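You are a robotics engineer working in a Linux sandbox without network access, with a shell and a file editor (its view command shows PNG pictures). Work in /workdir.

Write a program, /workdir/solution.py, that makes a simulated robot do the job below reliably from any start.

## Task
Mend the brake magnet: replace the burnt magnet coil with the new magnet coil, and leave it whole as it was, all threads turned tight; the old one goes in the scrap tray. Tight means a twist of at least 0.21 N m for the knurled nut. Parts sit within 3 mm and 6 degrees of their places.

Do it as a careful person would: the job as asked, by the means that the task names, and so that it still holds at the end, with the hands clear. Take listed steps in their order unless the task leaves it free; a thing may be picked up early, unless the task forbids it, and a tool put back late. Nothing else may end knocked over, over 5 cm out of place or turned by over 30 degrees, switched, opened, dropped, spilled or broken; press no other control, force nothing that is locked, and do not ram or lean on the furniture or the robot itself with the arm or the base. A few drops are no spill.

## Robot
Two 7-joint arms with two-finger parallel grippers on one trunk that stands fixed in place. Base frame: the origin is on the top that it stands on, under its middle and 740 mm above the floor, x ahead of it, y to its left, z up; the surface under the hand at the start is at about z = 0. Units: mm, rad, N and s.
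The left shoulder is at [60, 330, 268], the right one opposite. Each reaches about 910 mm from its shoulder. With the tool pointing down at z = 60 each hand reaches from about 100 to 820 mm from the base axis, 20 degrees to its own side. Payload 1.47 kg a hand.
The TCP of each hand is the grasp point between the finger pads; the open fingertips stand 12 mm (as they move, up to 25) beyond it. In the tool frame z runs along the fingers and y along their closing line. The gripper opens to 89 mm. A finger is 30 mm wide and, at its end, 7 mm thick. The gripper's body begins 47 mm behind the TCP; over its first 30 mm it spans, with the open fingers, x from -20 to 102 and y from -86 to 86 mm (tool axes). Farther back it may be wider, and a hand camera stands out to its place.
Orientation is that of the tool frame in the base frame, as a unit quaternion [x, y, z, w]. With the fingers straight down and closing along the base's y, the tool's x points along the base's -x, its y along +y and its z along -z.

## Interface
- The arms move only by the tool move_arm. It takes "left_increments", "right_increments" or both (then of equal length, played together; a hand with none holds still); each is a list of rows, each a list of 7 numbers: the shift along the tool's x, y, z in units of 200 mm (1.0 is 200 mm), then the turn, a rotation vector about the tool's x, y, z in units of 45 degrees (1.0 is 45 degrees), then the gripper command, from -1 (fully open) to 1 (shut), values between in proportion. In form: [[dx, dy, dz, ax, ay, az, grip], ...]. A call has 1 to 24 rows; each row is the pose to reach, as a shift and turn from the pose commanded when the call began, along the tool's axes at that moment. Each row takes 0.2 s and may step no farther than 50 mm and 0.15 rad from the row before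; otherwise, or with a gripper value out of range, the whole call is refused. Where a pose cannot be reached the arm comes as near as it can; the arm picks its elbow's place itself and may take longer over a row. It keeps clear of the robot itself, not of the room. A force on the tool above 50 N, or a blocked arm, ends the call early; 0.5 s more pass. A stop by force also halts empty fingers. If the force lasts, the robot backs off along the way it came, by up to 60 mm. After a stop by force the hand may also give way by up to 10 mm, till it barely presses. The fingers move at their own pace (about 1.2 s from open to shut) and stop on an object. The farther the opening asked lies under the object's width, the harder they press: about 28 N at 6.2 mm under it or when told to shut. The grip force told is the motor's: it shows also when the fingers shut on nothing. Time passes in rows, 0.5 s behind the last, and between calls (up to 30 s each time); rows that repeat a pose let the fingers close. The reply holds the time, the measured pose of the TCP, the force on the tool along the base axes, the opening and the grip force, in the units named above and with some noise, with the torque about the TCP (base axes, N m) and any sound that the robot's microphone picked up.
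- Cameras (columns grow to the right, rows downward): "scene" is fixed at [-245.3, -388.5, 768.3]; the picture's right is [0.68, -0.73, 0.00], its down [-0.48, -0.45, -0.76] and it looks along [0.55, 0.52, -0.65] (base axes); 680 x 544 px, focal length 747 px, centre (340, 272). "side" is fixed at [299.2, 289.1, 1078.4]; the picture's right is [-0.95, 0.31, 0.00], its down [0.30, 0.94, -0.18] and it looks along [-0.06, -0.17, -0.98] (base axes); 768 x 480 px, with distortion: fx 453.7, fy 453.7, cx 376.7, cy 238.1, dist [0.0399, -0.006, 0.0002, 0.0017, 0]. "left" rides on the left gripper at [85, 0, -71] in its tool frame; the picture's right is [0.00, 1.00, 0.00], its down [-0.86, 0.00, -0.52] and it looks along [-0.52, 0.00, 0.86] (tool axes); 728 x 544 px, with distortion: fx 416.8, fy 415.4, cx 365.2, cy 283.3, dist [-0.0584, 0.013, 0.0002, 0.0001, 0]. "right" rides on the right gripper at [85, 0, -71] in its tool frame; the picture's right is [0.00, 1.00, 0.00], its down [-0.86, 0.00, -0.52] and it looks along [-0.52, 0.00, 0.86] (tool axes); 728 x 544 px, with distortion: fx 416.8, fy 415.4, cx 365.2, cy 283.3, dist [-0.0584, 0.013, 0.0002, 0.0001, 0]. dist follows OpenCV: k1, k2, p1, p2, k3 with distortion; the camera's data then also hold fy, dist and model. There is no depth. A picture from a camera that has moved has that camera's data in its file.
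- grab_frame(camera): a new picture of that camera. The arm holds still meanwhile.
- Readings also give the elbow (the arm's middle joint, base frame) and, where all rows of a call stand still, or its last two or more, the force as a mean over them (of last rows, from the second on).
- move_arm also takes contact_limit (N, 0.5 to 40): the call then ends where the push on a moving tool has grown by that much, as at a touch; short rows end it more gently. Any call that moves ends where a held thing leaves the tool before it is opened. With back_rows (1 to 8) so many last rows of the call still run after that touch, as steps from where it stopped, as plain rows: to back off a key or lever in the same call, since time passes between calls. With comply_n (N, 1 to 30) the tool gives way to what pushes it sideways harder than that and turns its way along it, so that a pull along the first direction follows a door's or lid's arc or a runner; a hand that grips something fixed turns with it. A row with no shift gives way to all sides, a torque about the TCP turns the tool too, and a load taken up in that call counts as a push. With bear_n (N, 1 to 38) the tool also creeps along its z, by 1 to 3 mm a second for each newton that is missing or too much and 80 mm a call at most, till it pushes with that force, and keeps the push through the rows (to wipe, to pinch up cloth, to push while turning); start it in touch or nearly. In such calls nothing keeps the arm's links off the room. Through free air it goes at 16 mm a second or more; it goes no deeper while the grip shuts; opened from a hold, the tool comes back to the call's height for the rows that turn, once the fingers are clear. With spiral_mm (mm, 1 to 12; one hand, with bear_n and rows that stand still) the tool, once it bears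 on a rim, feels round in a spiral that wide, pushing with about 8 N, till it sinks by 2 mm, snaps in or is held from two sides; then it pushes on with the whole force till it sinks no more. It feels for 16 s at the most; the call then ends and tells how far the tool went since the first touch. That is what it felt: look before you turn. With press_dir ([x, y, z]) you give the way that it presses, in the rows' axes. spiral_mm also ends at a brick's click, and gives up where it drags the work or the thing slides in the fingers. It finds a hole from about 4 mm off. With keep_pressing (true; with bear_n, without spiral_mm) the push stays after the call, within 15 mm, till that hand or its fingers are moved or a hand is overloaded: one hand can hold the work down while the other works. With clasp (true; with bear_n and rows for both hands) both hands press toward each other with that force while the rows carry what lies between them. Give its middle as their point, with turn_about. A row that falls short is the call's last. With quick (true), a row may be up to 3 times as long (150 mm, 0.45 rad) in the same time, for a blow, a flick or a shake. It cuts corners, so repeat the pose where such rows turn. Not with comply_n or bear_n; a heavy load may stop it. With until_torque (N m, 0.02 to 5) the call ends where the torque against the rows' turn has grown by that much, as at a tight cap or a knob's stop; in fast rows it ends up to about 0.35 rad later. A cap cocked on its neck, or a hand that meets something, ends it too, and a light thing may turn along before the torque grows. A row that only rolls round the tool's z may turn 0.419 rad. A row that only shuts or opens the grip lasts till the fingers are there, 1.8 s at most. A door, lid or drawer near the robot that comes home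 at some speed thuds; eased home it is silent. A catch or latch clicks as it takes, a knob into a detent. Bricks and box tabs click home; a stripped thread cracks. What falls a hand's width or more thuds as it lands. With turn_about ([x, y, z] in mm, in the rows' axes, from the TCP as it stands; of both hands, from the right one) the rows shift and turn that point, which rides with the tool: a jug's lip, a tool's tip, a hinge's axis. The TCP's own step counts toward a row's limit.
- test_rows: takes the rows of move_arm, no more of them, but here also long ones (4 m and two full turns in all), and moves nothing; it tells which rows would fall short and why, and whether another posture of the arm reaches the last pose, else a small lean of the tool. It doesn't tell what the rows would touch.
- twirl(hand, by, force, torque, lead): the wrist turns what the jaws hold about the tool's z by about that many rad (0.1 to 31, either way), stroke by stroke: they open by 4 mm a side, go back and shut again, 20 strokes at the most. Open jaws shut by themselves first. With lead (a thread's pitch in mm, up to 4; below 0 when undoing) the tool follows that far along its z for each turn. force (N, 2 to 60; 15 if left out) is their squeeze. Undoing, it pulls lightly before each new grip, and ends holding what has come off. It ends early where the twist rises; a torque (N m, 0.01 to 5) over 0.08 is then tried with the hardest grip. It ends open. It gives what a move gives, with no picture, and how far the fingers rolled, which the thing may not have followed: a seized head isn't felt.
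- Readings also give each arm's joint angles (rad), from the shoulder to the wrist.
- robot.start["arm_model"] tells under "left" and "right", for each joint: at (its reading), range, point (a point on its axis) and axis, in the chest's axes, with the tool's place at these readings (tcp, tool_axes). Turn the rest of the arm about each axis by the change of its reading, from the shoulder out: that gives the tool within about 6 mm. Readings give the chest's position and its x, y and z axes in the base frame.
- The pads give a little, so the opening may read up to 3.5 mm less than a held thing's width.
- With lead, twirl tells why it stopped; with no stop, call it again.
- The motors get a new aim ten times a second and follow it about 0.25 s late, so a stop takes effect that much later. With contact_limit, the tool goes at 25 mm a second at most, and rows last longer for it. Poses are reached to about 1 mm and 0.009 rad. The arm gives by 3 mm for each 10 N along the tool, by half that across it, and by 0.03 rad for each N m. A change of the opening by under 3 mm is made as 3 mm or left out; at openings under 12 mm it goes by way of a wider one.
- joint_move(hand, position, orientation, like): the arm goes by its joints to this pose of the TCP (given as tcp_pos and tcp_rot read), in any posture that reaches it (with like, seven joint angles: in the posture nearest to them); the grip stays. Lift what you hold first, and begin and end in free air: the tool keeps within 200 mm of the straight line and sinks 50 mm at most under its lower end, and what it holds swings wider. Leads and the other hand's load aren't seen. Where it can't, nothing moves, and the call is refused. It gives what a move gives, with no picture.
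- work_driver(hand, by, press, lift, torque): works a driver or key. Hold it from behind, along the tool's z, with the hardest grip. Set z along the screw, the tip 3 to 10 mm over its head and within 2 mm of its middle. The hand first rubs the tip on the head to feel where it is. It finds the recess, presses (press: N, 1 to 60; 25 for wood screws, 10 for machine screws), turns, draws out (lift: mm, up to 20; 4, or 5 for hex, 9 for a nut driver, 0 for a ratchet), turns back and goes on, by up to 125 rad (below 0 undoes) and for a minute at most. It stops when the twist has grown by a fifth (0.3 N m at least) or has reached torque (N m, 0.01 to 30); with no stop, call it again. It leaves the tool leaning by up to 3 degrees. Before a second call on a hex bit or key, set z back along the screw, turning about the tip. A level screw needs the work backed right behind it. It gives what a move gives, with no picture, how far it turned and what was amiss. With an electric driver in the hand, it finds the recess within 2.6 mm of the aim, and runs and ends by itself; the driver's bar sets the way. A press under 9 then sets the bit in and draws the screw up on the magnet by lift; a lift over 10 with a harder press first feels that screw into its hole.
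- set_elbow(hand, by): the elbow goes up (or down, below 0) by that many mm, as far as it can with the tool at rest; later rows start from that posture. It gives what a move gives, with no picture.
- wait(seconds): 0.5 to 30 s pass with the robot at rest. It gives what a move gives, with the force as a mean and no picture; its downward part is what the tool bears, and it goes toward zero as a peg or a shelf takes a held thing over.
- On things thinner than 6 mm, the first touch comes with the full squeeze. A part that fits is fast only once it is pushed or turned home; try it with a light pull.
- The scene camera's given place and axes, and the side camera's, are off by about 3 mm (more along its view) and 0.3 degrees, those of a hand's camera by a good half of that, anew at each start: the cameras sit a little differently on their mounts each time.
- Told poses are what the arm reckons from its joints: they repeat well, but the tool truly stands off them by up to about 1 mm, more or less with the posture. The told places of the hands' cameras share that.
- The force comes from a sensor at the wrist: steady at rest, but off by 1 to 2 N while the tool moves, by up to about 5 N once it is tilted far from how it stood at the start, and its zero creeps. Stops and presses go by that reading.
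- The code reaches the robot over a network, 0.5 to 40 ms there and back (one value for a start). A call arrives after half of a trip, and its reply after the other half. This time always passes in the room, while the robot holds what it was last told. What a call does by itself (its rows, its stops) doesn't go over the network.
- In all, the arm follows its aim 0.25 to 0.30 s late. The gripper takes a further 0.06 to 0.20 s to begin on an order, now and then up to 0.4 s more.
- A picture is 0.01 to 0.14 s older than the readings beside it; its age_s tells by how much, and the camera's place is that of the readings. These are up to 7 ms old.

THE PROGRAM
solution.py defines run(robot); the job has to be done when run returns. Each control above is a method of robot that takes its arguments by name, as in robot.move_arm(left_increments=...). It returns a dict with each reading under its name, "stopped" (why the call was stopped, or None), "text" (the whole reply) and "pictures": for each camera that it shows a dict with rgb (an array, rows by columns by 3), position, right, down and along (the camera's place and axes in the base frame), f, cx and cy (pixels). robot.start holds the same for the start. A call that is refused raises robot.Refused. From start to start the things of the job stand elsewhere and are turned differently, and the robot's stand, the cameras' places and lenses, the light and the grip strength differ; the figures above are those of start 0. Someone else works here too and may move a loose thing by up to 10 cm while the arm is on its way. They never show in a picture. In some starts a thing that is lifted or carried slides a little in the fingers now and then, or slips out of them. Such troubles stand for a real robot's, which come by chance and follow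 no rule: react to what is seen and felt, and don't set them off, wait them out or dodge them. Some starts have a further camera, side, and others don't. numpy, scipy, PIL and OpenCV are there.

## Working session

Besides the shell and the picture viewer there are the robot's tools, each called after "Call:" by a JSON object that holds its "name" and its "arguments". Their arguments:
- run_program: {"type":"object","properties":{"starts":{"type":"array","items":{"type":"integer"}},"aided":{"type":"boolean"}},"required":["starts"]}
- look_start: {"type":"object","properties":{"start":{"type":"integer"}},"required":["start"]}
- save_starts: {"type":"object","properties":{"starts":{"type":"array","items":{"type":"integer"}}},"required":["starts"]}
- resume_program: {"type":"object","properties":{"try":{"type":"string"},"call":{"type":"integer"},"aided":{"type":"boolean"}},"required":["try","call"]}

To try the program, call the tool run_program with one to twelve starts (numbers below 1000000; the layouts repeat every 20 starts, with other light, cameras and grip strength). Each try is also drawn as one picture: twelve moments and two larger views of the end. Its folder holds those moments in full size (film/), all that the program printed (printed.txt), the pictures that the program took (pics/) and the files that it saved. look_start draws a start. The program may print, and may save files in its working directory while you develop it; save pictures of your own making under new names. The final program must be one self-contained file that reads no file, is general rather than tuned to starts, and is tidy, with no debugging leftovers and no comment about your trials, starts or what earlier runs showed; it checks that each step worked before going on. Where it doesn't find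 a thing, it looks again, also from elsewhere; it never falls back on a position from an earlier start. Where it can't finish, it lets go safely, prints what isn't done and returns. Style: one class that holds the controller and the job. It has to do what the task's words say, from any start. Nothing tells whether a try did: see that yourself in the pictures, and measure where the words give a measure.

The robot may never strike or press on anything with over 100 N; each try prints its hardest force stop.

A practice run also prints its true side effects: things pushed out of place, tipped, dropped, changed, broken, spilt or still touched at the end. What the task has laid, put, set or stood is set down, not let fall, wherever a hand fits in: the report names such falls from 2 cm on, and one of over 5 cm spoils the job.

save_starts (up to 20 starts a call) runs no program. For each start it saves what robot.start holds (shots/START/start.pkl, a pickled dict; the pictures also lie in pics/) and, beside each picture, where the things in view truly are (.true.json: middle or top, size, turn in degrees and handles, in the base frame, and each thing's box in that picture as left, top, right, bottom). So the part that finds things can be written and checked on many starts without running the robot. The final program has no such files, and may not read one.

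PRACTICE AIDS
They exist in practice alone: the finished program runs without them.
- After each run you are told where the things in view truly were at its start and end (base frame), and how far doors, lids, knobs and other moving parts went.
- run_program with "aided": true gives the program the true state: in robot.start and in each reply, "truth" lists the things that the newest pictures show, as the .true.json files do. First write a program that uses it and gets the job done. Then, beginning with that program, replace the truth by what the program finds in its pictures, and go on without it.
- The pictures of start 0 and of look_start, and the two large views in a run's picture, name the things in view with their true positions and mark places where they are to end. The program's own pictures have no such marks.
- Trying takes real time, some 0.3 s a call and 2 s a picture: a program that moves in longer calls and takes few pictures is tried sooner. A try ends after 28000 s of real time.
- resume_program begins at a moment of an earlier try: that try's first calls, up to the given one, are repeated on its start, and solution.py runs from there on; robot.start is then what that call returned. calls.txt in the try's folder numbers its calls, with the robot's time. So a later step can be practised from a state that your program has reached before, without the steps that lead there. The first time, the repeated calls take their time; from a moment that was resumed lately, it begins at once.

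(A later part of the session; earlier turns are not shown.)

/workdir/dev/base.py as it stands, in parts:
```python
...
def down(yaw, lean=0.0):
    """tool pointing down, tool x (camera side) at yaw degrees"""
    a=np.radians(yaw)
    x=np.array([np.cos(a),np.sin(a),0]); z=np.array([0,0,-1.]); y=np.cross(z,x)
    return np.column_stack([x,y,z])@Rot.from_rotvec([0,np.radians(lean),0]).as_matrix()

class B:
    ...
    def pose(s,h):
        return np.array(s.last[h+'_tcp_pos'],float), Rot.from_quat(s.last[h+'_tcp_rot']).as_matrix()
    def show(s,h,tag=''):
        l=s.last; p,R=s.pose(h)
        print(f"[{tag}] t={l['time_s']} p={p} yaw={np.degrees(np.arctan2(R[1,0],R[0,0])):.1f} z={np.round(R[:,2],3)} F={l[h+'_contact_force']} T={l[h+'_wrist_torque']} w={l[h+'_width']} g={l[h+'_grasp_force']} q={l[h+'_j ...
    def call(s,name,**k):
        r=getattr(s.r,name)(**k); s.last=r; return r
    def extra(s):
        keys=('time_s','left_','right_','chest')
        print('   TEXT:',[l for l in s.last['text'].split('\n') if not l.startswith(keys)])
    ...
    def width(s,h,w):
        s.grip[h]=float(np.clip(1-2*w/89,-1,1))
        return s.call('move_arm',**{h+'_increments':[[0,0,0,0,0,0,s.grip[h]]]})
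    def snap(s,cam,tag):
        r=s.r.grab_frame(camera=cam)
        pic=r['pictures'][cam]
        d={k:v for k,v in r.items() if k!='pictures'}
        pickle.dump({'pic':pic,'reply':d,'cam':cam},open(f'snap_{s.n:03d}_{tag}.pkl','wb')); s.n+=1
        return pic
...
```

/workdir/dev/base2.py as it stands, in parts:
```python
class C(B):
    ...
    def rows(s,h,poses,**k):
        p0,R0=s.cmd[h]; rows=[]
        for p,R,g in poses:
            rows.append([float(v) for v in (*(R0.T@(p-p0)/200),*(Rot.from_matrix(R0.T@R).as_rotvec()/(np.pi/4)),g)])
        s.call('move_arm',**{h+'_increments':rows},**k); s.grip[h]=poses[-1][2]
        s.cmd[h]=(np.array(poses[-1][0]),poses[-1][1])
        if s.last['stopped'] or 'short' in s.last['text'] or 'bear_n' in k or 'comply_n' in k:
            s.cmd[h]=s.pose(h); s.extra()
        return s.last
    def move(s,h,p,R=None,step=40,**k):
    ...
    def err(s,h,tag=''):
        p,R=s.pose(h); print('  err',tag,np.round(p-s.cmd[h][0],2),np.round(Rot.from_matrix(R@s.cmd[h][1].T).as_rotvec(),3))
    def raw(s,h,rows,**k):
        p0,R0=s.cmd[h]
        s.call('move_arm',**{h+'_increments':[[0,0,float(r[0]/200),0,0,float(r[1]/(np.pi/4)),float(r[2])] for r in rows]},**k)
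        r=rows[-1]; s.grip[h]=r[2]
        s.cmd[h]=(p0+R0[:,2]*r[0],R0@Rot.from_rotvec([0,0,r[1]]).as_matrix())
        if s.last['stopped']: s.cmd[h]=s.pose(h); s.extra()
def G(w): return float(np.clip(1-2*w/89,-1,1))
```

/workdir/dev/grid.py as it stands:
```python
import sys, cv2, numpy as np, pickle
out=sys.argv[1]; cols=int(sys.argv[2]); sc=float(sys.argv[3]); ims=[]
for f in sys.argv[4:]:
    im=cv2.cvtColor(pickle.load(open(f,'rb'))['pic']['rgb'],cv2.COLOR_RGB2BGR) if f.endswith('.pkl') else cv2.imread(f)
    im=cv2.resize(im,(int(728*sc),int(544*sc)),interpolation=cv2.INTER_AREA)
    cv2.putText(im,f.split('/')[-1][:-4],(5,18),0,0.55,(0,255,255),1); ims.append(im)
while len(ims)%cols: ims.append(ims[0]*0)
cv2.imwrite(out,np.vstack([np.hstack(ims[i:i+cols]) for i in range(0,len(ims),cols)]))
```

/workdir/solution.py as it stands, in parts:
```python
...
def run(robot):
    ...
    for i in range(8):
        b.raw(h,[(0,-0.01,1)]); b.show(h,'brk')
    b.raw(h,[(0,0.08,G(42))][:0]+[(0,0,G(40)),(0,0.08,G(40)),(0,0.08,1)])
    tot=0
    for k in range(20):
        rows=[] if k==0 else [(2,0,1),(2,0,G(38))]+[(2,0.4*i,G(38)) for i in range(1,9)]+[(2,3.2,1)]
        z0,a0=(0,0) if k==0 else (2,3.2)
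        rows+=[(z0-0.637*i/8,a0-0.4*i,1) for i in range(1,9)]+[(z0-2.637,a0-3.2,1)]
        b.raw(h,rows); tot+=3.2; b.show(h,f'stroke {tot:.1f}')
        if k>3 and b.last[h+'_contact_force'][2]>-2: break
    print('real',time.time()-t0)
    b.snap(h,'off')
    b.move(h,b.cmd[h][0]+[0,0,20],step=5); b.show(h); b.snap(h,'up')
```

Call:
{"name": "run_program", "arguments": {"starts": [0], "aided": true}}

```text
start 0: the program ran to its end; ended at 74 s after 45 calls; force stops 0; side effects: none; picture: runs/006_start0/film.png
truly, at the start (base frame, mm): magnet coil middle [334.0, 75.0, 24.0], turned 144.0 degrees; keeper bar middle [245.0, 100.0, 94.0], turned -90.0 degrees; knurled nut middle [245.0, 100.0, 109.0], turned -90.0 degrees; burnt magnet coil middle [245.0, 100.0, 58.0], turned -90.0 degrees; scrap tray top [250.0, -150.0, 4.0], turned -90.0 degrees; leaflet middle [621.0, 258.0, 133.0], turned -90.0 degrees; scrap tray middle [250.0, -150.0, 15.0], turned -90.0 degrees; brake motor middle [598.0, -270.0, 82.0], turned -82.0 degrees
truly, at the end (base frame, mm): magnet coil middle [334.0, 75.0, 24.0], turned 144.0 degrees; keeper bar middle [245.0, 100.0, 94.0], turned -90.0 degrees; knurled nut middle [245.0, 100.0, 113.0], turned -66.0 degrees; burnt magnet coil middle [245.0, 100.0, 58.0], turned -90.0 degrees; scrap tray top [250.0, -150.0, 4.0], turned -90.0 degrees; scrap tray middle [250.0, -150.0, 15.0], turned -90.0 degrees; leaflet middle [621.0, 258.0, 133.0], turned -90.0 degrees
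top=None
[brk] t=37.7 p=[244.8 100.1 128.8] yaw=-41.8 z=[-0.002  0.001 -1.   ] F=[-2.7, -2.8, 1.2] T=[0.03, -0.04, -0.07] w=29.2 g=27.9 q=[1.07, 0.124, 0.096, 2.196, -0.014, 0.82, 1.904] el=[98.0, -250.0, 551.9] stop=None
[brk] t=38.4 p=[244.8 100.1 128.8] yaw=-41.2 z=[-0.002  0.001 -1.   ] F=[-2.5, -2.3, 0.9] T=[-0.02, -0.01, -0.07] w=29.2 g=27.9 q=[1.068, 0.126, 0.098, 2.196, -0.014, 0.82, 1.895] el=[98.0, -250.0, 551.9] stop=None
[brk] t=39.1 p=[244.8 100.1 128.9] yaw=-40.7 z=[-0.002  0.001 -1.   ] F=[-2.2, -2.3, 0.8] T=[0.04, 0.03, -0.08] w=29.2 g=28.0 q=[1.068, 0.126, 0.098, 2.196, -0.014, 0.82, 1.885] el=[98.0, -250.0, 551.9] stop=None
[stroke 3.2] t=44.0 p=[245.1 100.1 129.5] yaw=138.4 z=[ 0.  0. -1.] F=[-2.1, -0.8, -4.3] T=[0.02, 0.01, 0.03] w=29.2 g=27.7 q=[0.813, 0.133, 0.356, 2.194, -0.063, 0.826, -1.206] el=[107.0, -253.9, 552.1] stop=None
[stroke 6.4] t=49.7 p=[244.9 100.2 129.9] yaw=138.4 z=[ 0.001 -0.003 -1.   ] F=[-2.3, -1.3, -1.5] T=[0.03, -0.01, 0.02] w=28.8 g=28.1 q=[0.841, 0.131, 0.33, 2.192, -0.059, 0.829, -1.204] el=[106.0, -253.0, 551.9] stop=None
[stroke 9.6] t=55.2 p=[245.4  99.8 130.6] yaw=138.4 z=[ 0.001 -0.003 -1.   ] F=[-1.8, -1.0, -4.0] T=[0.03, -0.03, 0.01] w=28.3 g=27.9 q=[0.855, 0.129, 0.316, 2.192, -0.058, 0.831, -1.208] el=[105.1, -253.0, 552.1] stop=None
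[stroke 12.8] t=61.1 p=[245.  100.1 131.2] yaw=138.2 z=[-0.001 -0.004 -1.   ] F=[-1.4, -0.4, -3.7] T=[-0.01, 0.02, 0.0] w=28.8 g=28.3 q=[0.866, 0.129, 0.304, 2.189, -0.052, 0.834, -1.208] el=[105.1, -253.0, 552.1] stop=None
[stroke 16.0] t=66.7 p=[245.  100.3 132. ] yaw=138.3 z=[ 0.    -0.004 -1.   ] F=[-2.2, -0.7, -3.9] T=[0.01, -0.03, -0.02] w=29.2 g=27.8 q=[0.871, 0.127, 0.3, 2.189, -0.054, 0.836, -1.208] el=[104.0, -253.1, 552.0] stop=None
[stroke 19.2] t=72.6 p=[244.9 100.2 133.4] yaw=138.5 z=[ 0.003 -0.003 -1.   ] F=[-2.2, -3.0, -0.5] T=[0.05, -0.05, -0.01] w=29.2 g=28.5 q=[0.782, 0.129, 0.393, 2.189, -0.07, 0.838, -1.199] el=[107.0, -255.0, 552.0] stop=None
real 69.82719731330872
   TEXT: ["right joints allow a turn about the tool's z of: [4.189, -1.745]", 'stopped in row 4 (right hand): the held thing left the tool; the commanded pose is now the measured one']
[] t=74.0 p=[245.6 101.3 155.1] yaw=138.4 z=[ 0.003 -0.003 -1.   ] F=[0.2, 0.2, 0.0] T=[-0.03, 0.03, 0.0] w=0.0 g=21.1 q=[0.777, 0.094, 0.396, 2.157, -0.051, 0.899, -1.213] el=[100.0, -262.0, 555.1] stop=stopped in row 4 (right hand): the held thing left the tool; the commanded pose is now the measured one
```

```bash
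cd /workdir; cut -c1-130 runs/006_start0/printed.txt | head -28; python3 dev/grid.py view/a.png 3 0.8 runs/006_start0/snap_00[0-6]*.pkl runs/006_start0/snap_009*
```

```text
  err  [-0.3  0.   0.3] [ 0.001 -0.002 -0.004]
  err  [-0.4 -0.2  0.1] [-0.001 -0.004 -0.001]
[] t=13.6 p=[149.2 619.4 349.8] yaw=179.8 z=[ 0.006 -0.004 -1.   ] F=[0.0, -0.2, 0.1] T=[0.02, 0.0, 0.0] w=88.8 g=0.1 q=[1.07, -1.
  err  [-0.8  0.1  0. ] [-0.003 -0.003  0.003]
  err  [-0.6  0.2  0.3] [-0.001 -0.004  0.003]
  err  [ 0.1 -0.1  0.2] [-0.002  0.     0.006]
  err  [-0.2  0.1  0.2] [ 0.     0.003 -0.003]
  err  [ 0.1  0.  -0.3] [ 0.002  0.002 -0.006]
  err  [-0.1  0.  -0.2] [ 0.004  0.    -0.003]
corr [244.8  99.8 145.6]
  err  [-0.4 -0.2  0.4] [ 0.004  0.    -0.003]
corr [244.7  99.8 144.6]
  err  [-0.7 -0.4  0. ] [ 0.003  0.001 -0.003]
corr [245.6 100.6 144.4]
  err  [-0.1  0.2 -0.6] [ 0.004  0.    -0.003]
  err  [-0.4  0.2 -0.3] [ 0.004  0.    -0.003]
[] t=32.0 p=[245.3 100.6 128.7] yaw=-45.2 z=[-0.     0.004 -1.   ] F=[-0.1, 0.2, -0.1] T=[-0.03, -0.01, 0.0] w=41.6 g=0.1 q=[1.073
[grip] t=33.4 p=[244.8 100.1 128.8] yaw=-45.2 z=[-0.002  0.001 -1.   ] F=[-1.5, -1.9, 1.1] T=[-0.06, 0.04, 0.01] w=29.2 g=27.7 q=[
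[brk] t=34.1 p=[244.8 100.1 128.8] yaw=-44.8 z=[-0.002  0.001 -1.   ] F=[-2.7, -3.1, 1.4] T=[0.05, -0.08, -0.11] w=29.2 g=27.9 q=[
[brk] t=34.8 p=[244.8 100.1 128.8] yaw=-43.8 z=[-0.002  0.001 -1.   ] F=[-2.5, -2.8, 1.0] T=[0.04, -0.04, -0.09] w=29.2 g=28.3 q=[
[brk] t=35.5 p=[244.8 100.1 128.8] yaw=-43.5 z=[-0.002  0.001 -1.   ] F=[-2.4, -2.7, 1.2] T=[0.02, -0.01, -0.1] w=29.2 g=28.0 q=[1
[brk] t=36.2 p=[244.8 100.1 128.8] yaw=-43.1 z=[-0.002  0.001 -1.   ] F=[-2.7, -2.7, 1.2] T=[0.04, -0.04, -0.1] w=29.2 g=27.8 q=[1
[brk] t=37.0 p=[244.8 100.1 128.8] yaw=-42.6 z=[-0.002  0.001 -1.   ] F=[-2.4, -2.5, 1.1] T=[0.0, 0.01, -0.1] w=29.2 g=27.4 q=[1.0
[brk] t=37.7 p=[244.8 100.1 128.8] yaw=-41.8 z=[-0.002  0.001 -1.   ] F=[-2.7, -2.8, 1.2] T=[0.03, -0.04, -0.07] w=29.2 g=27.9 q=[
[brk] t=38.4 p=[244.8 100.1 128.8] yaw=-41.2 z=[-0.002  0.001 -1.   ] F=[-2.5, -2.3, 0.9] T=[-0.02, -0.01, -0.07] w=29.2 g=27.9 q=
[brk] t=39.1 p=[244.8 100.1 128.9] yaw=-40.7 z=[-0.002  0.001 -1.   ] F=[-2.2, -2.3, 0.8] T=[0.04, 0.03, -0.08] w=29.2 g=28.0 q=[1
[stroke 3.2] t=44.0 p=[245.1 100.1 129.5] yaw=138.4 z=[ 0.  0. -1.] F=[-2.1, -0.8, -4.3] T=[0.02, 0.01, 0.03] w=29.2 g=27.7 q=[0.8
[stroke 6.4] t=49.7 p=[244.9 100.2 129.9] yaw=138.4 z=[ 0.001 -0.003 -1.   ] F=[-2.3, -1.3, -1.5] T=[0.03, -0.01, 0.02] w=28.8 g=2
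```

View /workdir/view/a.png

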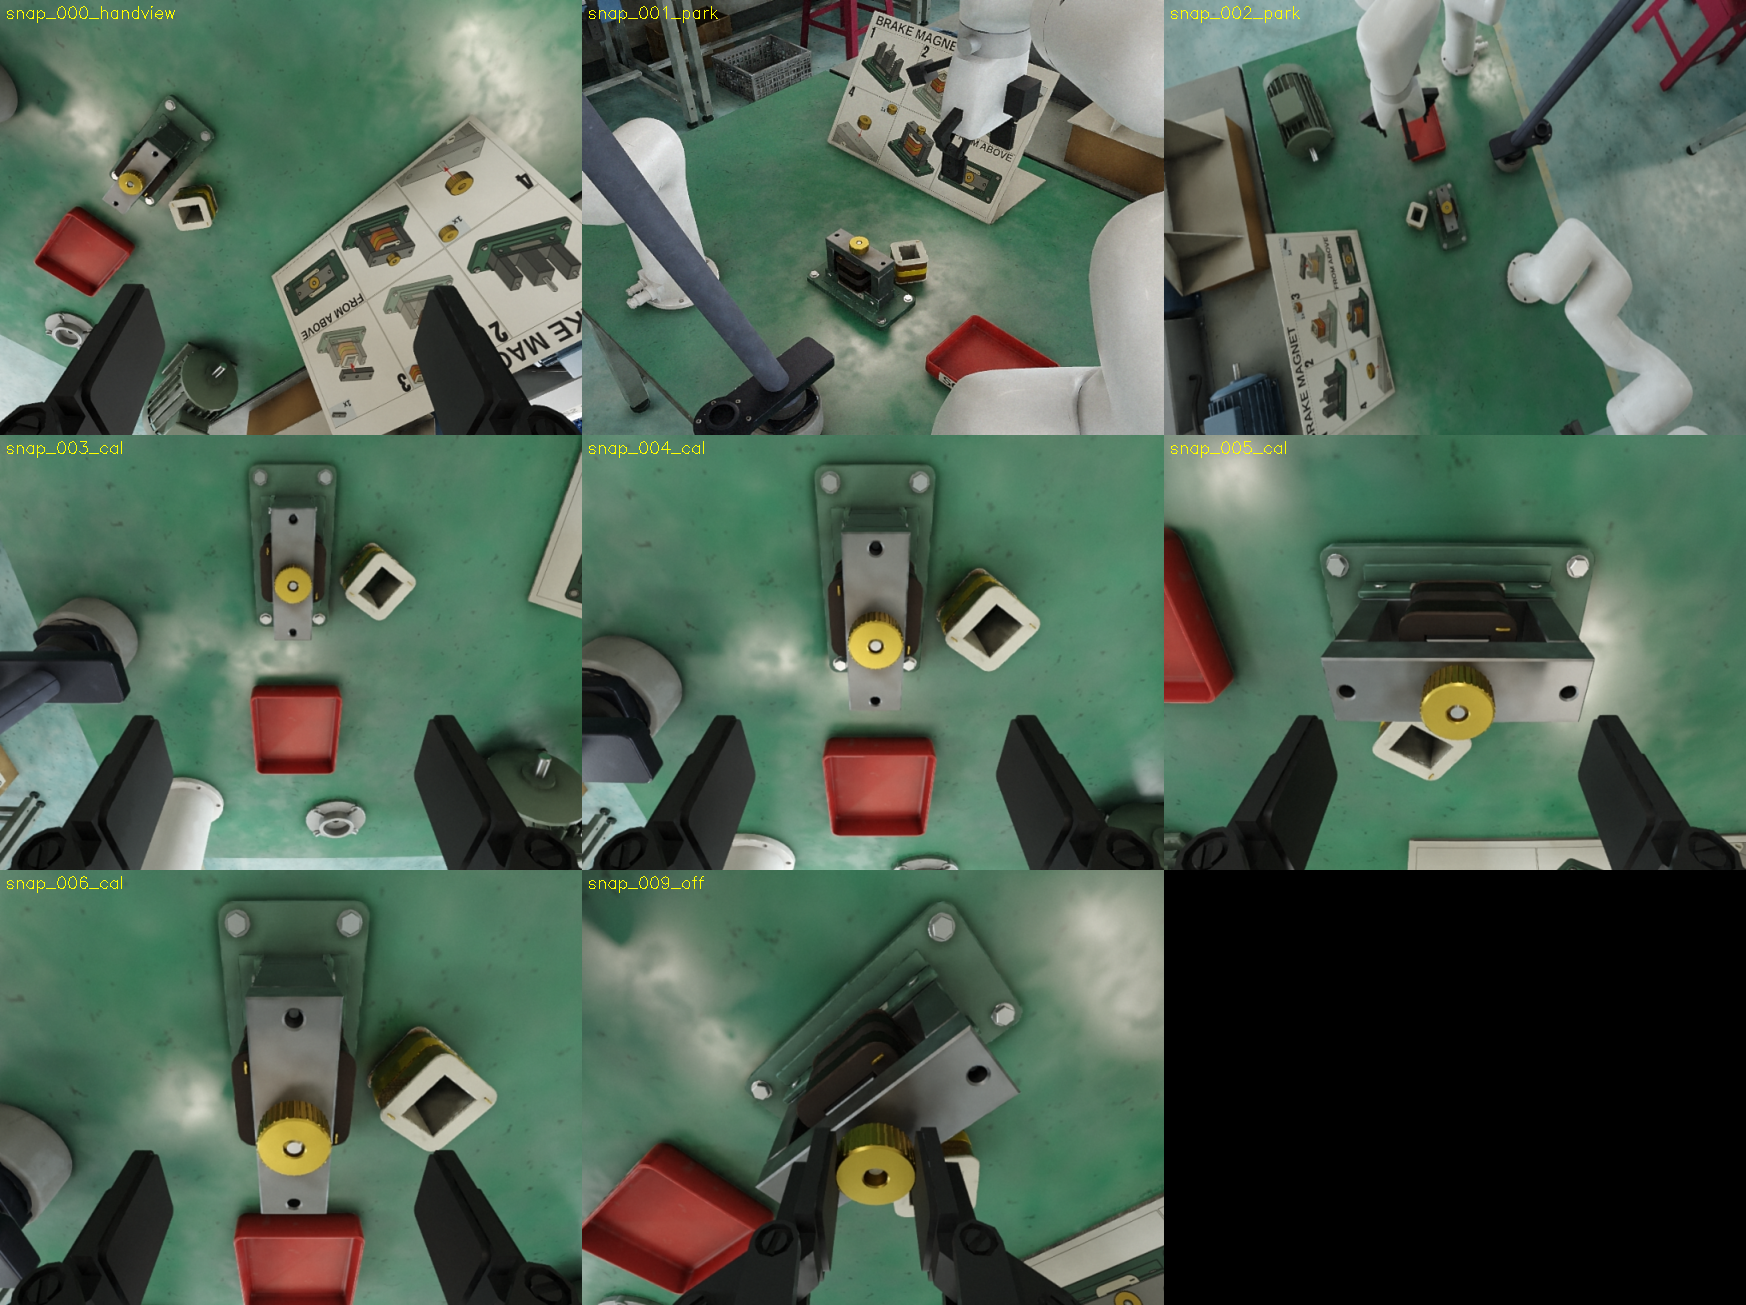

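```bash
cd /workdir; tail -5 runs/006_start0/calls.txt; cat > dev/e6.py <<'E'
def run(robot):
    b=C(robot); h='right'
    m=np.array([245,100,0.]); t0=time.time()
    b.cmd[h]=(m+[0,0,128.9+3.82+4],down(138.4)); 
    b.call('move_arm',right_increments=[[0,0,-0.01,0,0,0,1]]); b.show(h,'pull')
    tot=19.2
    for k in range(14):
        rows=[(4,0,1),(4,0,G(38))]+[(4,0.4*i,G(38)) for i in range(1,9)]+[(4,3.2,1)]
        z0,a0=(4,3.2)
        rows+=[(z0-0.637*i/8,a0-0.4*i,1) for i in range(1,9)]+[(z0-4.637,a0-3.2,1)]*3
        b.raw(h,rows); tot+=3.2; b.show(h,f'stroke {tot:.1f}'); b.err(h)
        if b.last[h+'_contact_force'][2]>-2: break
    b.snap(h,'off')
    b.move(h,b.cmd[h][0]+[0,0,20],step=5); b.show(h); b.snap(h,'nuthand')
    def put(xy,yaw,z,w,tag):
        b.move(h,[*b.cmd[h][0][:2],170]); b.move(h,[*xy,170],down(yaw)); b.move(h,[*xy,z+12]); b.snap(h,tag+'hand')
        b.move(h,[*xy,z-10],step=2,contact_limit=3); b.show(h,'set '+tag); z=b.pose(h)[0][2]
        b.width(h,w); b.move(h,[*xy,90]); b.snap(h,tag+'lies'); b.move(h,[*xy,170]); b.snap(h,tag+'lies'); return z
    put((400,-60),90,27,45,'nut')
    b.move(h,m+[0,0,170],down(90)); b.width(h,50); b.snap(h,'barcore'); b.move(h,m+[0,0,111]); b.snap(h,'barcore'); b.width(h,0); b.show(h,'bar'); b.snap(h,'barhand')
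    b.move(h,m+[0,0,150],step=4); b.show(h)
    zb=put((350,230),90,26,55,'bar')
    b.move(h,m+[0,0,170],down(90)); b.width(h,75); b.snap(h,'old'); b.move(h,m+[0,0,75],step=20); b.width(h,0); b.show(h,'old'); b.snap(h,'oldhand')
    b.move(h,m+[0,0,170],step=8); b.show(h)
    put((250,-150),90,45,75,'old')
    c=np.array([334,75,0.])
    b.move(h,m+[0,0,170],down(90)); b.snap(h,'core'); b.move(h,m+[0,0,140],down(90)); b.snap(h,'core'); b.move(h,m+[0,0,170],down(90))
    b.move(h,c+[0,0,170],down(-36)); b.snap(h,'new'); b.move(h,c+[0,0,100]); b.snap(h,'new'); b.move(h,c+[0,0,41],step=5,contact_limit=4); b.show(h)
    b.width(h,0); b.show(h,'new'); b.snap(h,'newhand'); b.move(h,c+[0,0,170],step=10); b.show(h)
    b.move(h,m+[0,0,170],down(90)); b.snap(h,'newhand'); b.move(h,m+[0,0,132]); b.snap(h,'newhand'); b.show(h)
    b.move(h,m+[0,0,65],step=4,contact_limit=5); b.show(h,'coil in'); b.snap(h,'newin')
    b.width(h,72); b.move(h,m+[0,0,140]); b.snap(h,'newon'); b.move(h,m+[0,0,170]); b.width(h,55)
    b.move(h,[350,230,170]); b.move(h,[350,230,zb],step=30); b.width(h,0); b.show(h,'bar'); b.move(h,[350,230,150],step=20)
    b.move(h,m+[0,0,150]); b.snap(h,'barhand'); b.move(h,m+[0,0,100],step=3,contact_limit=6); b.show(h,'bar in'); b.snap(h,'barin')
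    b.width(h,50); b.move(h,m+[0,0,150]); b.snap(h,'baron'); b.move(h,[400,-60,150]); b.move(h,[400,-60,27]); b.width(h,0); b.show(h,'nut')
    b.move(h,[400,-60,150],step=20); b.move(h,m+[0,0,150],down(140)); b.snap(h,'nuthand'); b.show(h)
    b.move(h,m+[0,0,130],step=2,contact_limit=3); b.show(h,'nut on'); b.snap(h,'nuton')
    print('real',time.time()-t0)
E
cat dev/base.py dev/base2.py dev/e6.py > solution.py
```

```text
41 66.7 s move_arm
42 72.6 s move_arm
43 72.6 s grab_frame
44 74.0 s move_arm
45 74.0 s grab_frame
```

Call:
{"name": "resume_program", "arguments": {"try": "006_start0", "call": 42, "aided": true}}

```text
start 0: the program ran to its end; ended at 212 s after 98 calls; force stops 0; side effects: brake nut is still touched; picture: runs/007_start0/film.png
truly, at the start (base frame, mm): magnet coil middle [334.0, 75.0, 24.0], turned 144.0 degrees; keeper bar middle [245.0, 100.0, 94.0], turned -90.0 degrees; knurled nut middle [245.0, 100.0, 109.0], turned -90.0 degrees; burnt magnet coil middle [245.0, 100.0, 58.0], turned -90.0 degrees; scrap tray top [250.0, -150.0, 4.0], turned -90.0 degrees; leaflet middle [621.0, 258.0, 133.0], turned -90.0 degrees; scrap tray middle [250.0, -150.0, 15.0], turned -90.0 degrees; brake motor middle [598.0, -270.0, 82.0], turned -82.0 degrees
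truly, at the end (base frame, mm): magnet coil middle [245.0, 100.0, 58.0], turned -90.0 degrees; keeper bar middle [245.0, 100.0, 94.0], turned -90.0 degrees; knurled nut middle [246.0, 99.0, 121.0], turned -43.0 degrees; burnt magnet coil middle [249.0, -150.0, 28.0], turned -90.0 degrees; scrap tray top [250.0, -150.0, 4.0], turned -90.0 degrees; scrap tray middle [250.0, -150.0, 15.0], turned -90.0 degrees; leaflet middle [621.0, 258.0, 133.0], turned -90.0 degrees
t joints allow a turn about the tool's z of: [3.491, -3.316]", "stopped in row 17 (right hand): the force on the tool changed by as much as was asked; the commanded pose now lies on the row's line, as far along as the tool got"]
[coil in] t=182.3 p=[245.4 100.2  74.4] yaw=89.7 z=[-0.006  0.    -1.   ] F=[0.0, 0.0, -2.4] T=[-0.08, 0.02, 0.01] w=56.7 g=27.9 q=[0.841, 0.246, 0.323, 2.234, -0.117, 0.679, -0.318] el=[127.0, -230.1, 540.0] stop=stopped in row 17 (right hand): the force on the tool changed by as much as was asked; the commanded pose now lies on the row's line, as far along as the tool got
[bar] t=190.6 p=[350.1 229.8  25.6] yaw=89.7 z=[-0.003  0.    -1.   ] F=[1.2, -0.3, 1.5] T=[-0.31, 0.01, 0.04] w=34.0 g=27.7 q=[0.887, 0.808, 0.267, 1.489, -0.246, 0.876, -0.333] el=[205.1, -130.0, 434.1] stop=None
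   TEXT: ["right joints allow a turn about the tool's z of: [3.491, -2.793]", "stopped in row 15 (right hand): the force on the tool changed by as much as was asked; the commanded pose now lies on the row's line, as far along as the tool got"]
[bar in] t=197.8 p=[244.7 100.  111.6] yaw=89.7 z=[-0.003  0.    -1.   ] F=[0.2, 0.1, -3.4] T=[-0.07, 0.05, 0.0] w=34.0 g=27.8 q=[0.78, 0.168, 0.391, 2.211, -0.086, 0.777, -0.34] el=[115.1, -248.0, 549.1] stop=stopped in row 15 (right hand): the force on the tool changed by as much as was asked; the commanded pose now lies on the row's line, as far along as the tool got
[nut] t=205.6 p=[401.  -58.9  26.7] yaw=89.7 z=[-0.006  0.    -1.   ] F=[-0.4, 0.6, -0.2] T=[-0.03, -0.03, -0.01] w=29.2 g=27.2 q=[0.506, 0.271, 0.159, 2.374, -0.08, 0.506, -0.838] el=[167.8, -260.9, 537.2] stop=None
[] t=209.6 p=[245.4 100.1 150.1] yaw=140.1 z=[ 0.  0. -1.] F=[0.0, 0.4, -0.8] T=[-0.07, 0.01, 0.0] w=29.2 g=28.1 q=[0.726, 0.101, 0.445, 2.169, -0.056, 0.883, -1.241] el=[101.9, -262.0, 555.0] stop=None
   TEXT: ["right joints allow a turn about the tool's z of: [4.363, -1.745]", "stopped in row 7 (right hand): the force on the tool changed by as much as was asked; the commanded pose now lies on the row's line, as far along as the tool got"]
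[nut on] t=211.5 p=[245.  100.1 140.8] yaw=140.0 z=[-0.002  0.001 -1.   ] F=[-0.9, 1.0, -0.3] T=[-0.02, 0.04, 0.0] w=29.2 g=27.5 q=[0.726, 0.117, 0.445, 2.18, -0.065, 0.857, -1.232] el=[106.1, -258.9, 554.0] stop=stopped in row 7 (right hand): the force on the tool changed by as much as was asked; the commanded pose now lies on the row's line, as far along as the tool got
real 170.46113777160645
```

```bash
cd /workdir; grep -v TEXT runs/007_start0/printed.txt | cut -c1-125 | head -40; tail -3 runs/007_start0/calls.txt;  python3 dev/grid.py view/a.png 3 0.7 runs/007_start0/snap_*{nuthand,nuton,newhand,newin}.pkl
```

```text
[pull] t=73.3 p=[244.9 100.2 133.1] yaw=138.4 z=[ 0.003 -0.003 -1.   ] F=[-1.8, -0.3, -6.8] T=[0.0, -0.04, 0.02] w=29.2 g=28.
[stroke 22.4] t=79.6 p=[245.1 100.1 133.2] yaw=138.4 z=[-0.001 -0.002 -1.   ] F=[-1.4, 0.3, -10.4] T=[-0.02, 0.01, 0.01] w=29
  err  [ 0.1   0.1  -4.16] [-0.002  0.001  0.   ]
[stroke 25.6] t=86.0 p=[245.2 100.  133.5] yaw=138.3 z=[-0.001 -0.002 -1.   ] F=[-2.1, 0.2, -8.9] T=[-0.01, -0.05, 0.03] w=28
  err  [ 0.2   0.   -4.49] [-0.002  0.001 -0.002]
[stroke 28.8] t=91.9 p=[245.3  99.9 134.5] yaw=138.2 z=[ 0.002 -0.001 -1.   ] F=[-1.5, 0.1, -10.1] T=[0.04, -0.03, -0.02] w=2
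  err  [ 0.3  -0.1  -4.13] [-0.001 -0.002 -0.004]
[stroke 32.0] t=97.8 p=[244.9 100.2 135. ] yaw=138.3 z=[-0.001 -0.002 -1.   ] F=[-1.4, -0.2, -10.4] T=[0.05, 0.0, 0.01] w=28.
  err  [-0.1   0.2  -4.27] [-0.002  0.001 -0.002]
[stroke 35.2] t=104.1 p=[244.7 100.3 135.6] yaw=138.5 z=[ 0.002 -0.001 -1.   ] F=[-1.4, 0.3, -10.3] T=[0.01, 0.02, 0.04] w=28
  err  [-0.3   0.3  -4.31] [-0.001 -0.002  0.002]
[stroke 38.4] t=110.3 p=[245.7 100.5 140.2] yaw=138.2 z=[-0.002  0.001 -1.   ] F=[0.3, 0.5, -0.8] T=[-0.08, 0.02, -0.01] w=29
  err  [ 0.7   0.5  -0.34] [ 0.001  0.002 -0.004]
[] t=111.6 p=[245.7 100.1 160.8] yaw=138.2 z=[-0.002  0.001 -1.   ] F=[0.1, 0.2, -0.7] T=[-0.04, 0.0, 0.0] w=29.2 g=27.6 q=[0
[set nut] t=117.8 p=[400.4 -59.7  26.3] yaw=90.0 z=[ 0.    -0.003 -1.   ] F=[-0.4, -0.1, 0.4] T=[-0.02, 0.0, 0.01] w=29.2 g=2
[bar] t=126.0 p=[245.1  99.7 111.5] yaw=90.1 z=[-0.003  0.003 -1.   ] F=[-0.1, 0.8, -0.2] T=[0.15, -0.02, 0.03] w=34.0 g=27.9
[] t=128.6 p=[245.2  99.9 150.4] yaw=90.0 z=[-0.001  0.004 -1.   ] F=[-0.3, 0.2, -4.6] T=[-0.03, -0.05, 0.01] w=34.0 g=27.7 q
[set bar] t=135.4 p=[350.5 230.1  25.4] yaw=90.0 z=[-0.003  0.003 -1.   ] F=[0.2, 0.4, -3.5] T=[0.07, 0.02, 0.01] w=34.0 g=28
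[old] t=145.7 p=[244.3 100.1  74.1] yaw=90.0 z=[ 0.006  0.    -1.   ] F=[0.2, 0.5, -0.1] T=[-0.06, 0.02, -0.01] w=56.7 g=27.8
[] t=148.7 p=[244.9 100.5 169.3] yaw=90.0 z=[ 0.006  0.    -1.   ] F=[0.1, 0.4, -3.8] T=[-0.03, 0.01, 0.0] w=56.7 g=27.7 q=[0
[set old] t=154.8 p=[ 249.2 -149.9   44.1] yaw=90.0 z=[ 0.006  0.    -1.   ] F=[0.0, 0.0, -3.4] T=[0.0, 0.0, 0.0] w=56.7 g=27
[] t=168.8 p=[334.9  74.9  40.5] yaw=-36.2 z=[-0.003 -0.001 -1.   ] F=[0.2, 0.3, -0.3] T=[-0.05, 0.04, 0.0] w=74.8 g=0.0 q=[0
[new] t=170.6 p=[333.8  75.1  40.2] yaw=-36.2 z=[-0.005 -0.003 -1.   ] F=[0.1, 0.4, -0.1] T=[-0.05, 0.03, 0.0] w=56.7 g=27.9 
[] t=173.8 p=[334.9  74.7 169.5] yaw=-36.2 z=[-0.005 -0.003 -1.   ] F=[0.0, 0.1, -3.7] T=[-0.02, -0.01, -0.01] w=56.7 g=27.9 
[] t=178.4 p=[245.3  99.5 131.7] yaw=89.7 z=[-0.006  0.    -1.   ] F=[0.3, 0.3, -3.7] T=[-0.06, 0.04, 0.0] w=56.7 g=27.8 q=[0
[coil in] t=182.3 p=[245.4 100.2  74.4] yaw=89.7 z=[-0.006  0.    -1.   ] F=[0.0, 0.0, -2.4] T=[-0.08, 0.02, 0.01] w=56.7 g=2
[bar] t=190.6 p=[350.1 229.8  25.6] yaw=89.7 z=[-0.003  0.    -1.   ] F=[1.2, -0.3, 1.5] T=[-0.31, 0.01, 0.04] w=34.0 g=27.7 
[bar in] t=197.8 p=[244.7 100.  111.6] yaw=89.7 z=[-0.003  0.    -1.   ] F=[0.2, 0.1, -3.4] T=[-0.07, 0.05, 0.0] w=34.0 g=27.
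[nut] t=205.6 p=[401.  -58.9  26.7] yaw=89.7 z=[-0.006  0.    -1.   ] F=[-0.4, 0.6, -0.2] T=[-0.03, -0.03, -0.01] w=29.2 g=27
[] t=209.6 p=[245.4 100.1 150.1] yaw=140.1 z=[ 0.  0. -1.] F=[0.0, 0.4, -0.8] T=[-0.07, 0.01, 0.0] w=29.2 g=28.1 q=[0.726, 0.
[nut on] t=211.5 p=[245.  100.1 140.8] yaw=140.0 z=[-0.002  0.001 -1.   ] F=[-0.9, 1.0, -0.3] T=[-0.02, 0.04, 0.0] w=29.2 g=2
real 170.46113777160645
138 209.6 s grab_frame
139 211.5 s move_arm
140 211.5 s grab_frame
```

View /workdir/view/a.png

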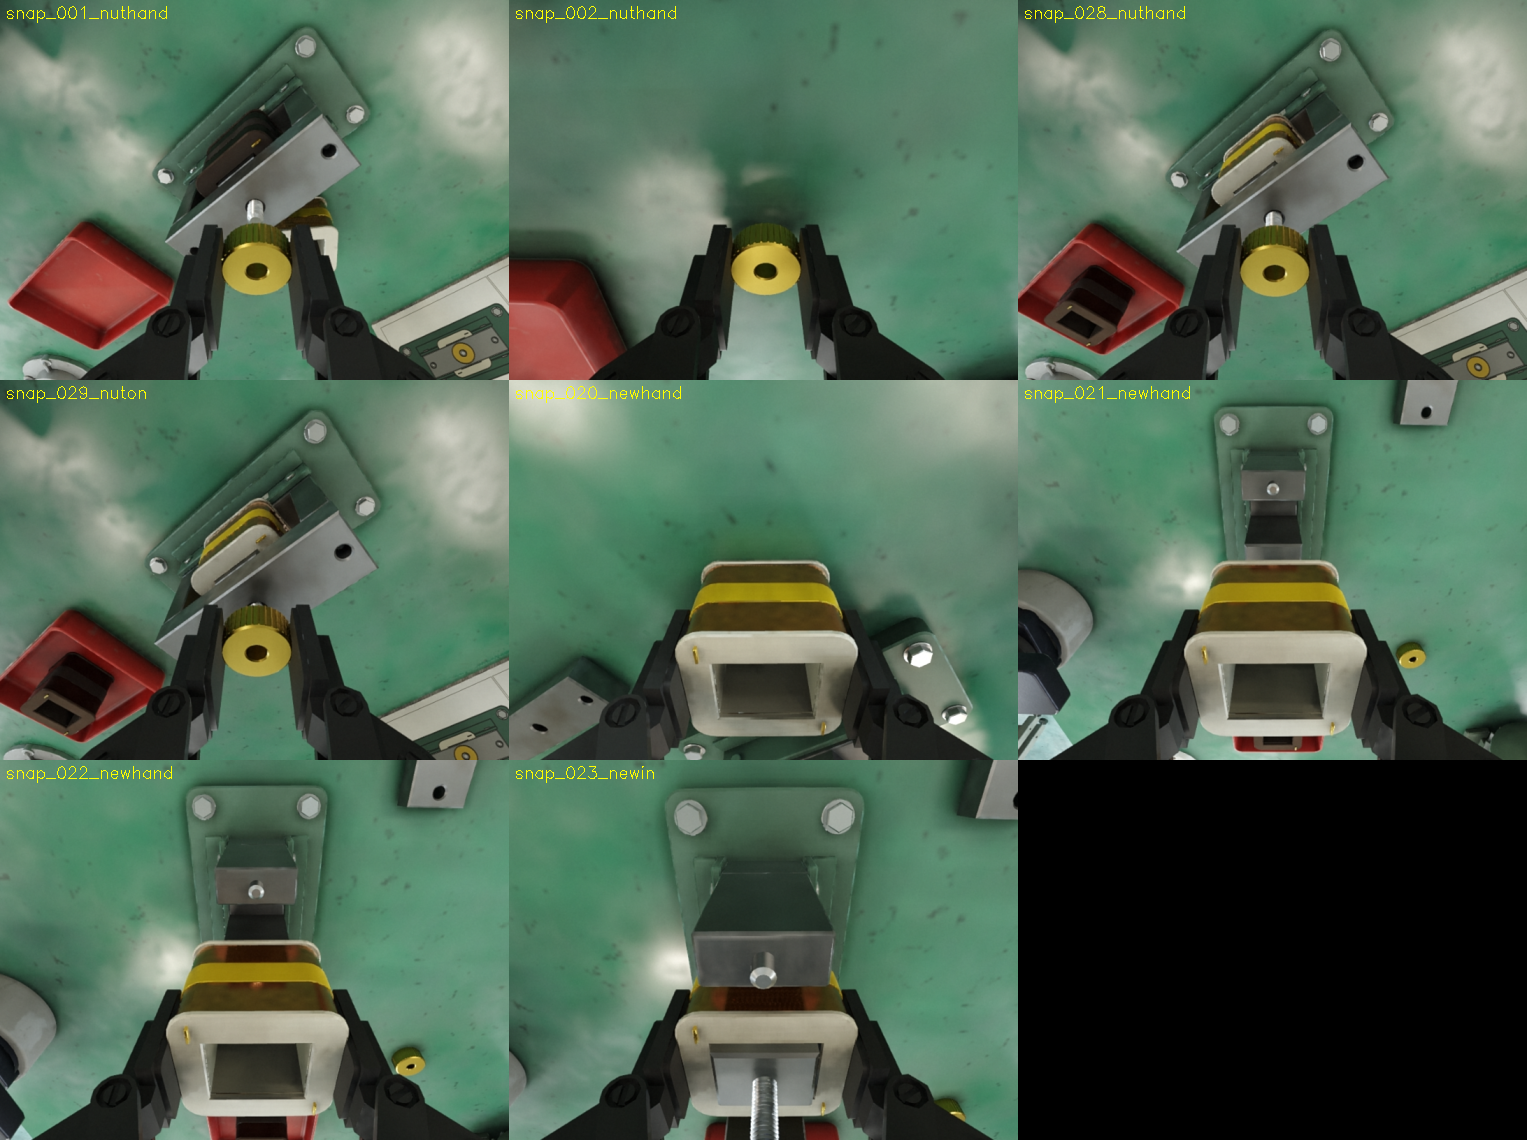

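```bash
cd /workdir; cat > dev/e7.py <<'E'
def run(robot):
    b=C(robot); h='right'
    m=np.array([245,100,0.]); t0=time.time()
    b.call('move_arm',right_increments=[[0,0,0,0,0,0,1]]*3,bear_n=6,spiral_mm=3); b.show(h,'spiral'); b.extra(); b.cmd[h]=b.pose(h); b.snap(h,'spiral')
    for i in range(4):
        b.call('move_arm',right_increments=[[0,0,0,0,0,0.4*j/(np.pi/4),1] for j in (1,2)],bear_n=4); b.show(h,'turn'); b.extra()
    b.cmd[h]=b.pose(h); b.snap(h,'turned')
    b.raw(h,[(-3,0,1)]*3); b.show(h,'pull')
    b.raw(h,[(3,0,1)]*2); b.show(h,'back')
    for k in range(16):
        rows=[(0,0,G(38))]+[(0,-0.4*i,G(38)) for i in range(1,9)]+[(0,-3.2,1)]
        b.raw(h,rows)
        b.raw(h,[(0.637*i/8,0.4*i,1) for i in range(1,9)],until_torque=0.15); b.show(h,f'stroke {k}')
        if b.last['stopped']: break
    b.snap(h,'tight')
    for i in range(14):
        b.raw(h,[(0,0.03,1)]*3); b.show(h,'more'); b.extra()
    print('real',time.time()-t0)
E
cat dev/base.py dev/base2.py dev/e7.py > solution.py
```

```text
(no output)
```

Call:
{"name": "resume_program", "arguments": {"try": "007_start0", "call": 140, "aided": true}}

```text
start 0: the program ran to its end; ended at 256 s after 28 calls; force stops 8, the hardest at 80 N; side effects: none; picture: runs/008_start0/film.png
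truly, at the start (base frame, mm): magnet coil middle [334.0, 75.0, 24.0], turned 144.0 degrees; keeper bar middle [245.0, 100.0, 94.0], turned -90.0 degrees; knurled nut middle [245.0, 100.0, 109.0], turned -90.0 degrees; burnt magnet coil middle [245.0, 100.0, 58.0], turned -90.0 degrees; scrap tray top [250.0, -150.0, 4.0], turned -90.0 degrees; leaflet middle [621.0, 258.0, 133.0], turned -90.0 degrees; scrap tray middle [250.0, -150.0, 15.0], turned -90.0 degrees; brake motor middle [598.0, -270.0, 82.0], turned -82.0 degrees
truly, at the end (base frame, mm): magnet coil middle [244.0, 99.0, 58.0], turned -90.0 degrees; keeper bar middle [349.0, 232.0, 8.0], turned -90.0 degrees; burnt magnet coil middle [249.0, -150.0, 28.0], turned -90.0 degrees; scrap tray middle [250.0, -150.0, 15.0], turned -90.0 degrees; leaflet middle [621.0, 258.0, 133.0], turned -90.0 degrees
 2.66] el=[99.9, -178.0, 520.9] stop=None
   TEXT: ["right joints allow a turn about the tool's z of: [1.047, -6.283]", 'stops so far: 9, the hardest at 80 N']
[more] t=249.4 p=[303.9 143.5  68.9] yaw=-87.9 z=[ 0.146  0.042 -0.988] F=[0.1, -0.3, 0.4] T=[0.03, 0.03, 0.01] w=0.0 g=22.7 q=[1.414, 0.387, -0.295, 2.086, -0.009, 0.585, 2.686] el=[99.8, -177.0, 520.0] stop=None
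   TEXT: ["right joints allow a turn about the tool's z of: [1.047, -6.283]", 'stops so far: 9, the hardest at 80 N']
[more] t=250.5 p=[303.8 143.6  69.2] yaw=-89.8 z=[ 0.144  0.048 -0.988] F=[0.2, -0.1, 0.2] T=[0.01, 0.03, 0.02] w=0.0 g=22.9 q=[1.417, 0.386, -0.3, 2.089, -0.002, 0.579, 2.716] el=[99.2, -178.0, 521.0] stop=None
   TEXT: ["right joints allow a turn about the tool's z of: [0.873, -6.283]", 'stops so far: 9, the hardest at 80 N']
[more] t=251.7 p=[303.8 143.6  69.2] yaw=-91.3 z=[ 0.144  0.043 -0.989] F=[0.0, -0.2, 0.2] T=[0.02, 0.01, 0.0] w=0.0 g=22.7 q=[1.424, 0.387, -0.307, 2.086, -0.002, 0.585, 2.744] el=[98.9, -177.1, 520.0] stop=None
   TEXT: ["right joints allow a turn about the tool's z of: [0.873, -6.283]", 'stops so far: 9, the hardest at 80 N']
[more] t=252.8 p=[303.9 143.5  69. ] yaw=-93.1 z=[ 0.142  0.044 -0.989] F=[0.1, -0.2, 0.4] T=[0.01, 0.02, 0.01] w=0.0 g=22.6 q=[1.424, 0.387, -0.309, 2.086, 0.009, 0.585, 2.765] el=[98.9, -177.1, 520.0] stop=None
   TEXT: ["right joints allow a turn about the tool's z of: [0.873, -6.283]", 'stops so far: 9, the hardest at 80 N']
[more] t=253.9 p=[303.8 143.4  68.9] yaw=-94.6 z=[ 0.149  0.047 -0.988] F=[0.1, -0.3, 0.0] T=[0.05, 0.02, 0.02] w=0.0 g=23.3 q=[1.435, 0.387, -0.318, 2.091, 0.003, 0.576, 2.798] el=[96.9, -177.0, 520.2] stop=None
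   TEXT: ["right joints allow a turn about the tool's z of: [0.873, -6.283]", 'stops so far: 9, the hardest at 80 N']
[more] t=255.0 p=[303.8 143.3  68.8] yaw=-96.5 z=[ 0.145  0.047 -0.988] F=[0.1, -0.2, 0.3] T=[0.03, 0.03, 0.01] w=0.0 g=22.6 q=[1.438, 0.387, -0.321, 2.089, 0.012, 0.578, 2.824] el=[96.9, -177.0, 520.2] stop=None
   TEXT: ["right joints allow a turn about the tool's z of: [0.873, -6.283]", 'stops so far: 9, the hardest at 80 N']
[more] t=256.1 p=[303.8 143.3  68.8] yaw=-98.4 z=[ 0.147  0.043 -0.988] F=[0.0, -0.3, 0.3] T=[0.04, 0.01, 0.01] w=0.0 g=23.0 q=[1.445, 0.391, -0.33, 2.086, 0.014, 0.583, 2.855] el=[96.0, -176.1, 520.0] stop=None
   TEXT: ["right joints allow a turn about the tool's z of: [0.873, -6.283]", 'stops so far: 9, the hardest at 80 N']
real 43.866764307022095
```

```bash
cd /workdir; cut -c1-260 runs/008_start0/printed.txt | head -14; cat runs/008_start0/calls.txt | sed -n '1,3p;136,146p'; ls runs/008_start0/film;  python3 dev/grid.py view/a.png 3 0.7 runs/008_start0/snap_*.pkl runs/008_start0/film/0[0-2]*
```

```text
[spiral] t=227.3 p=[297.2 142.5  54.8] yaw=137.8 z=[ 0.003  0.042 -0.999] F=[0.0, 0.4, 0.3] T=[-0.05, 0.0, 0.01] w=0.0 g=22.4 q=[0.654, 0.464, 0.464, 2.032, -0.298, 0.672, -1.101] el=[183.1, -206.2, 509.0] stop=None
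   TEXT: ["right joints allow a turn about the tool's z of: [5.061, -2.443]", 'stops so far: 4, the hardest at 64 N']
[turn] t=228.3 p=[298.9 136.8  48.6] yaw=91.9 z=[-0.001  0.042 -0.999] F=[1.2, -9.7, -0.2] T=[0.28, 0.02, 0.38] w=0.0 g=22.4 q=[0.784, 0.44, 0.318, 2.054, -0.192, 0.637, -0.382] el=[168.8, -197.9, 512.2] stop=None
   TEXT: ["right joints allow a turn about the tool's z of: [4.189, -3.142]", 'stops so far: 4, the hardest at 64 N']
[turn] t=229.5 p=[299.1 134.3  52.4] yaw=90.7 z=[ 0.04   0.12  -0.992] F=[2.6, 3.3, 1.8] T=[-0.12, 0.24, -0.06] w=0.0 g=22.9 q=[0.754, 0.391, 0.333, 2.152, -0.209, 0.501, -0.346] el=[162.8, -210.1, 520.0] stop=stopped in row 2 (right hand): the arm was blocked
   TEXT: ["right joints allow a turn about the tool's z of: [4.014, -3.491]", 'stops so far: 5, the hardest at 64 N', 'stopped in row 2 (right hand): the arm was blocked (hand on something outside); the commanded pose is now the measured one']
[turn] t=230.3 p=[299.6 126.9  51.4] yaw=75.2 z=[ 0.023  0.101 -0.995] F=[2.2, 0.3, 1.5] T=[-0.02, 0.15, 0.01] w=0.0 g=0.1 q=[0.801, 0.38, 0.279, 2.154, -0.147, 0.527, -0.134] el=[157.9, -207.9, 521.0] stop=stopped in row 2 (right hand): the force on the tool 
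   TEXT: ["right joints allow a turn about the tool's z of: [4.014, -3.491]", 'stops so far: 6, the hardest at 64 N', 'stopped in row 2 (right hand): the force on the tool passed its limit at 50 N (the readings are from after the stop); the commanded pose is n
[turn] t=231.2 p=[299.2 126.6  51.6] yaw=65.8 z=[ 0.022  0.102 -0.995] F=[-0.2, 0.3, 1.2] T=[-0.02, 0.05, 0.0] w=0.0 g=0.1 q=[0.827, 0.375, 0.253, 2.157, -0.124, 0.524, 0.012] el=[155.1, -207.0, 522.0] stop=stopped in row 2 (right hand): the force on the tool 
   TEXT: ["right joints allow a turn about the tool's z of: [3.84, -3.665]", 'stops so far: 7, the hardest at 64 N', 'stopped in row 2 (right hand): the force on the tool passed its limit at 50 N (the readings are from after the stop); the commanded pose is no
[pull] t=232.4 p=[299.5 126.1  54.6] yaw=65.8 z=[ 0.026  0.1   -0.995] F=[0.0, 0.0, -0.1] T=[-0.01, 0.0, 0.01] w=0.0 g=0.1 q=[0.827, 0.367, 0.253, 2.157, -0.124, 0.529, 0.014] el=[154.1, -209.2, 523.0] stop=None
[back] t=233.3 p=[299.7 126.2  51.6] yaw=65.8 z=[ 0.025  0.102 -0.995] F=[0.3, 0.3, 0.7] T=[-0.03, 0.04, 0.0] w=0.0 g=0.0 q=[0.829, 0.375, 0.251, 2.159, -0.126, 0.522, 0.014] el=[154.9, -207.0, 521.8] stop=None
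   TEXT: ["right joints allow a turn about the tool's z of: [4.712, -2.793]", 'stops so far: 8, the hardest at 64 N', 'stopped in row 5 (right hand): the force on the tool passed its limit at 50 N (the readings are from after the stop); the commanded pose is n
[stroke 0] t=237.4 p=[303.9 140.5  64.6] yaw=-70.5 z=[ 0.031  0.123 -0.992] F=[-0.1, 0.2, 0.1] T=[-0.01, -0.02, 0.0] w=0.0 g=23.0 q=[1.223, 0.367, -0.138, 2.117, 0.152, 0.543, 2.206] el=[119.1, -188.2, 523.0] stop=None
1 1.8 s move_arm
2 4.7 s move_arm
3 6.5 s move_arm
136 210.1 s move_arm
137 212.2 s move_arm
138 212.2 s grab_frame
139 214.7 s move_arm
140 214.7 s grab_frame
141 227.3 s move_arm
142 227.3 s grab_frame
143 228.3 s move_arm
144 229.5 s move_arm
145 230.3 s move_arm
146 231.2 s move_arm
00_67s.png
01_80s.png
02_92s.png
03_104s.png
04_118s.png
05_132s.png
06_149s.png
07_166s.png
08_188s.png
09_215s.png
10_239s.png
11_256s.png
```

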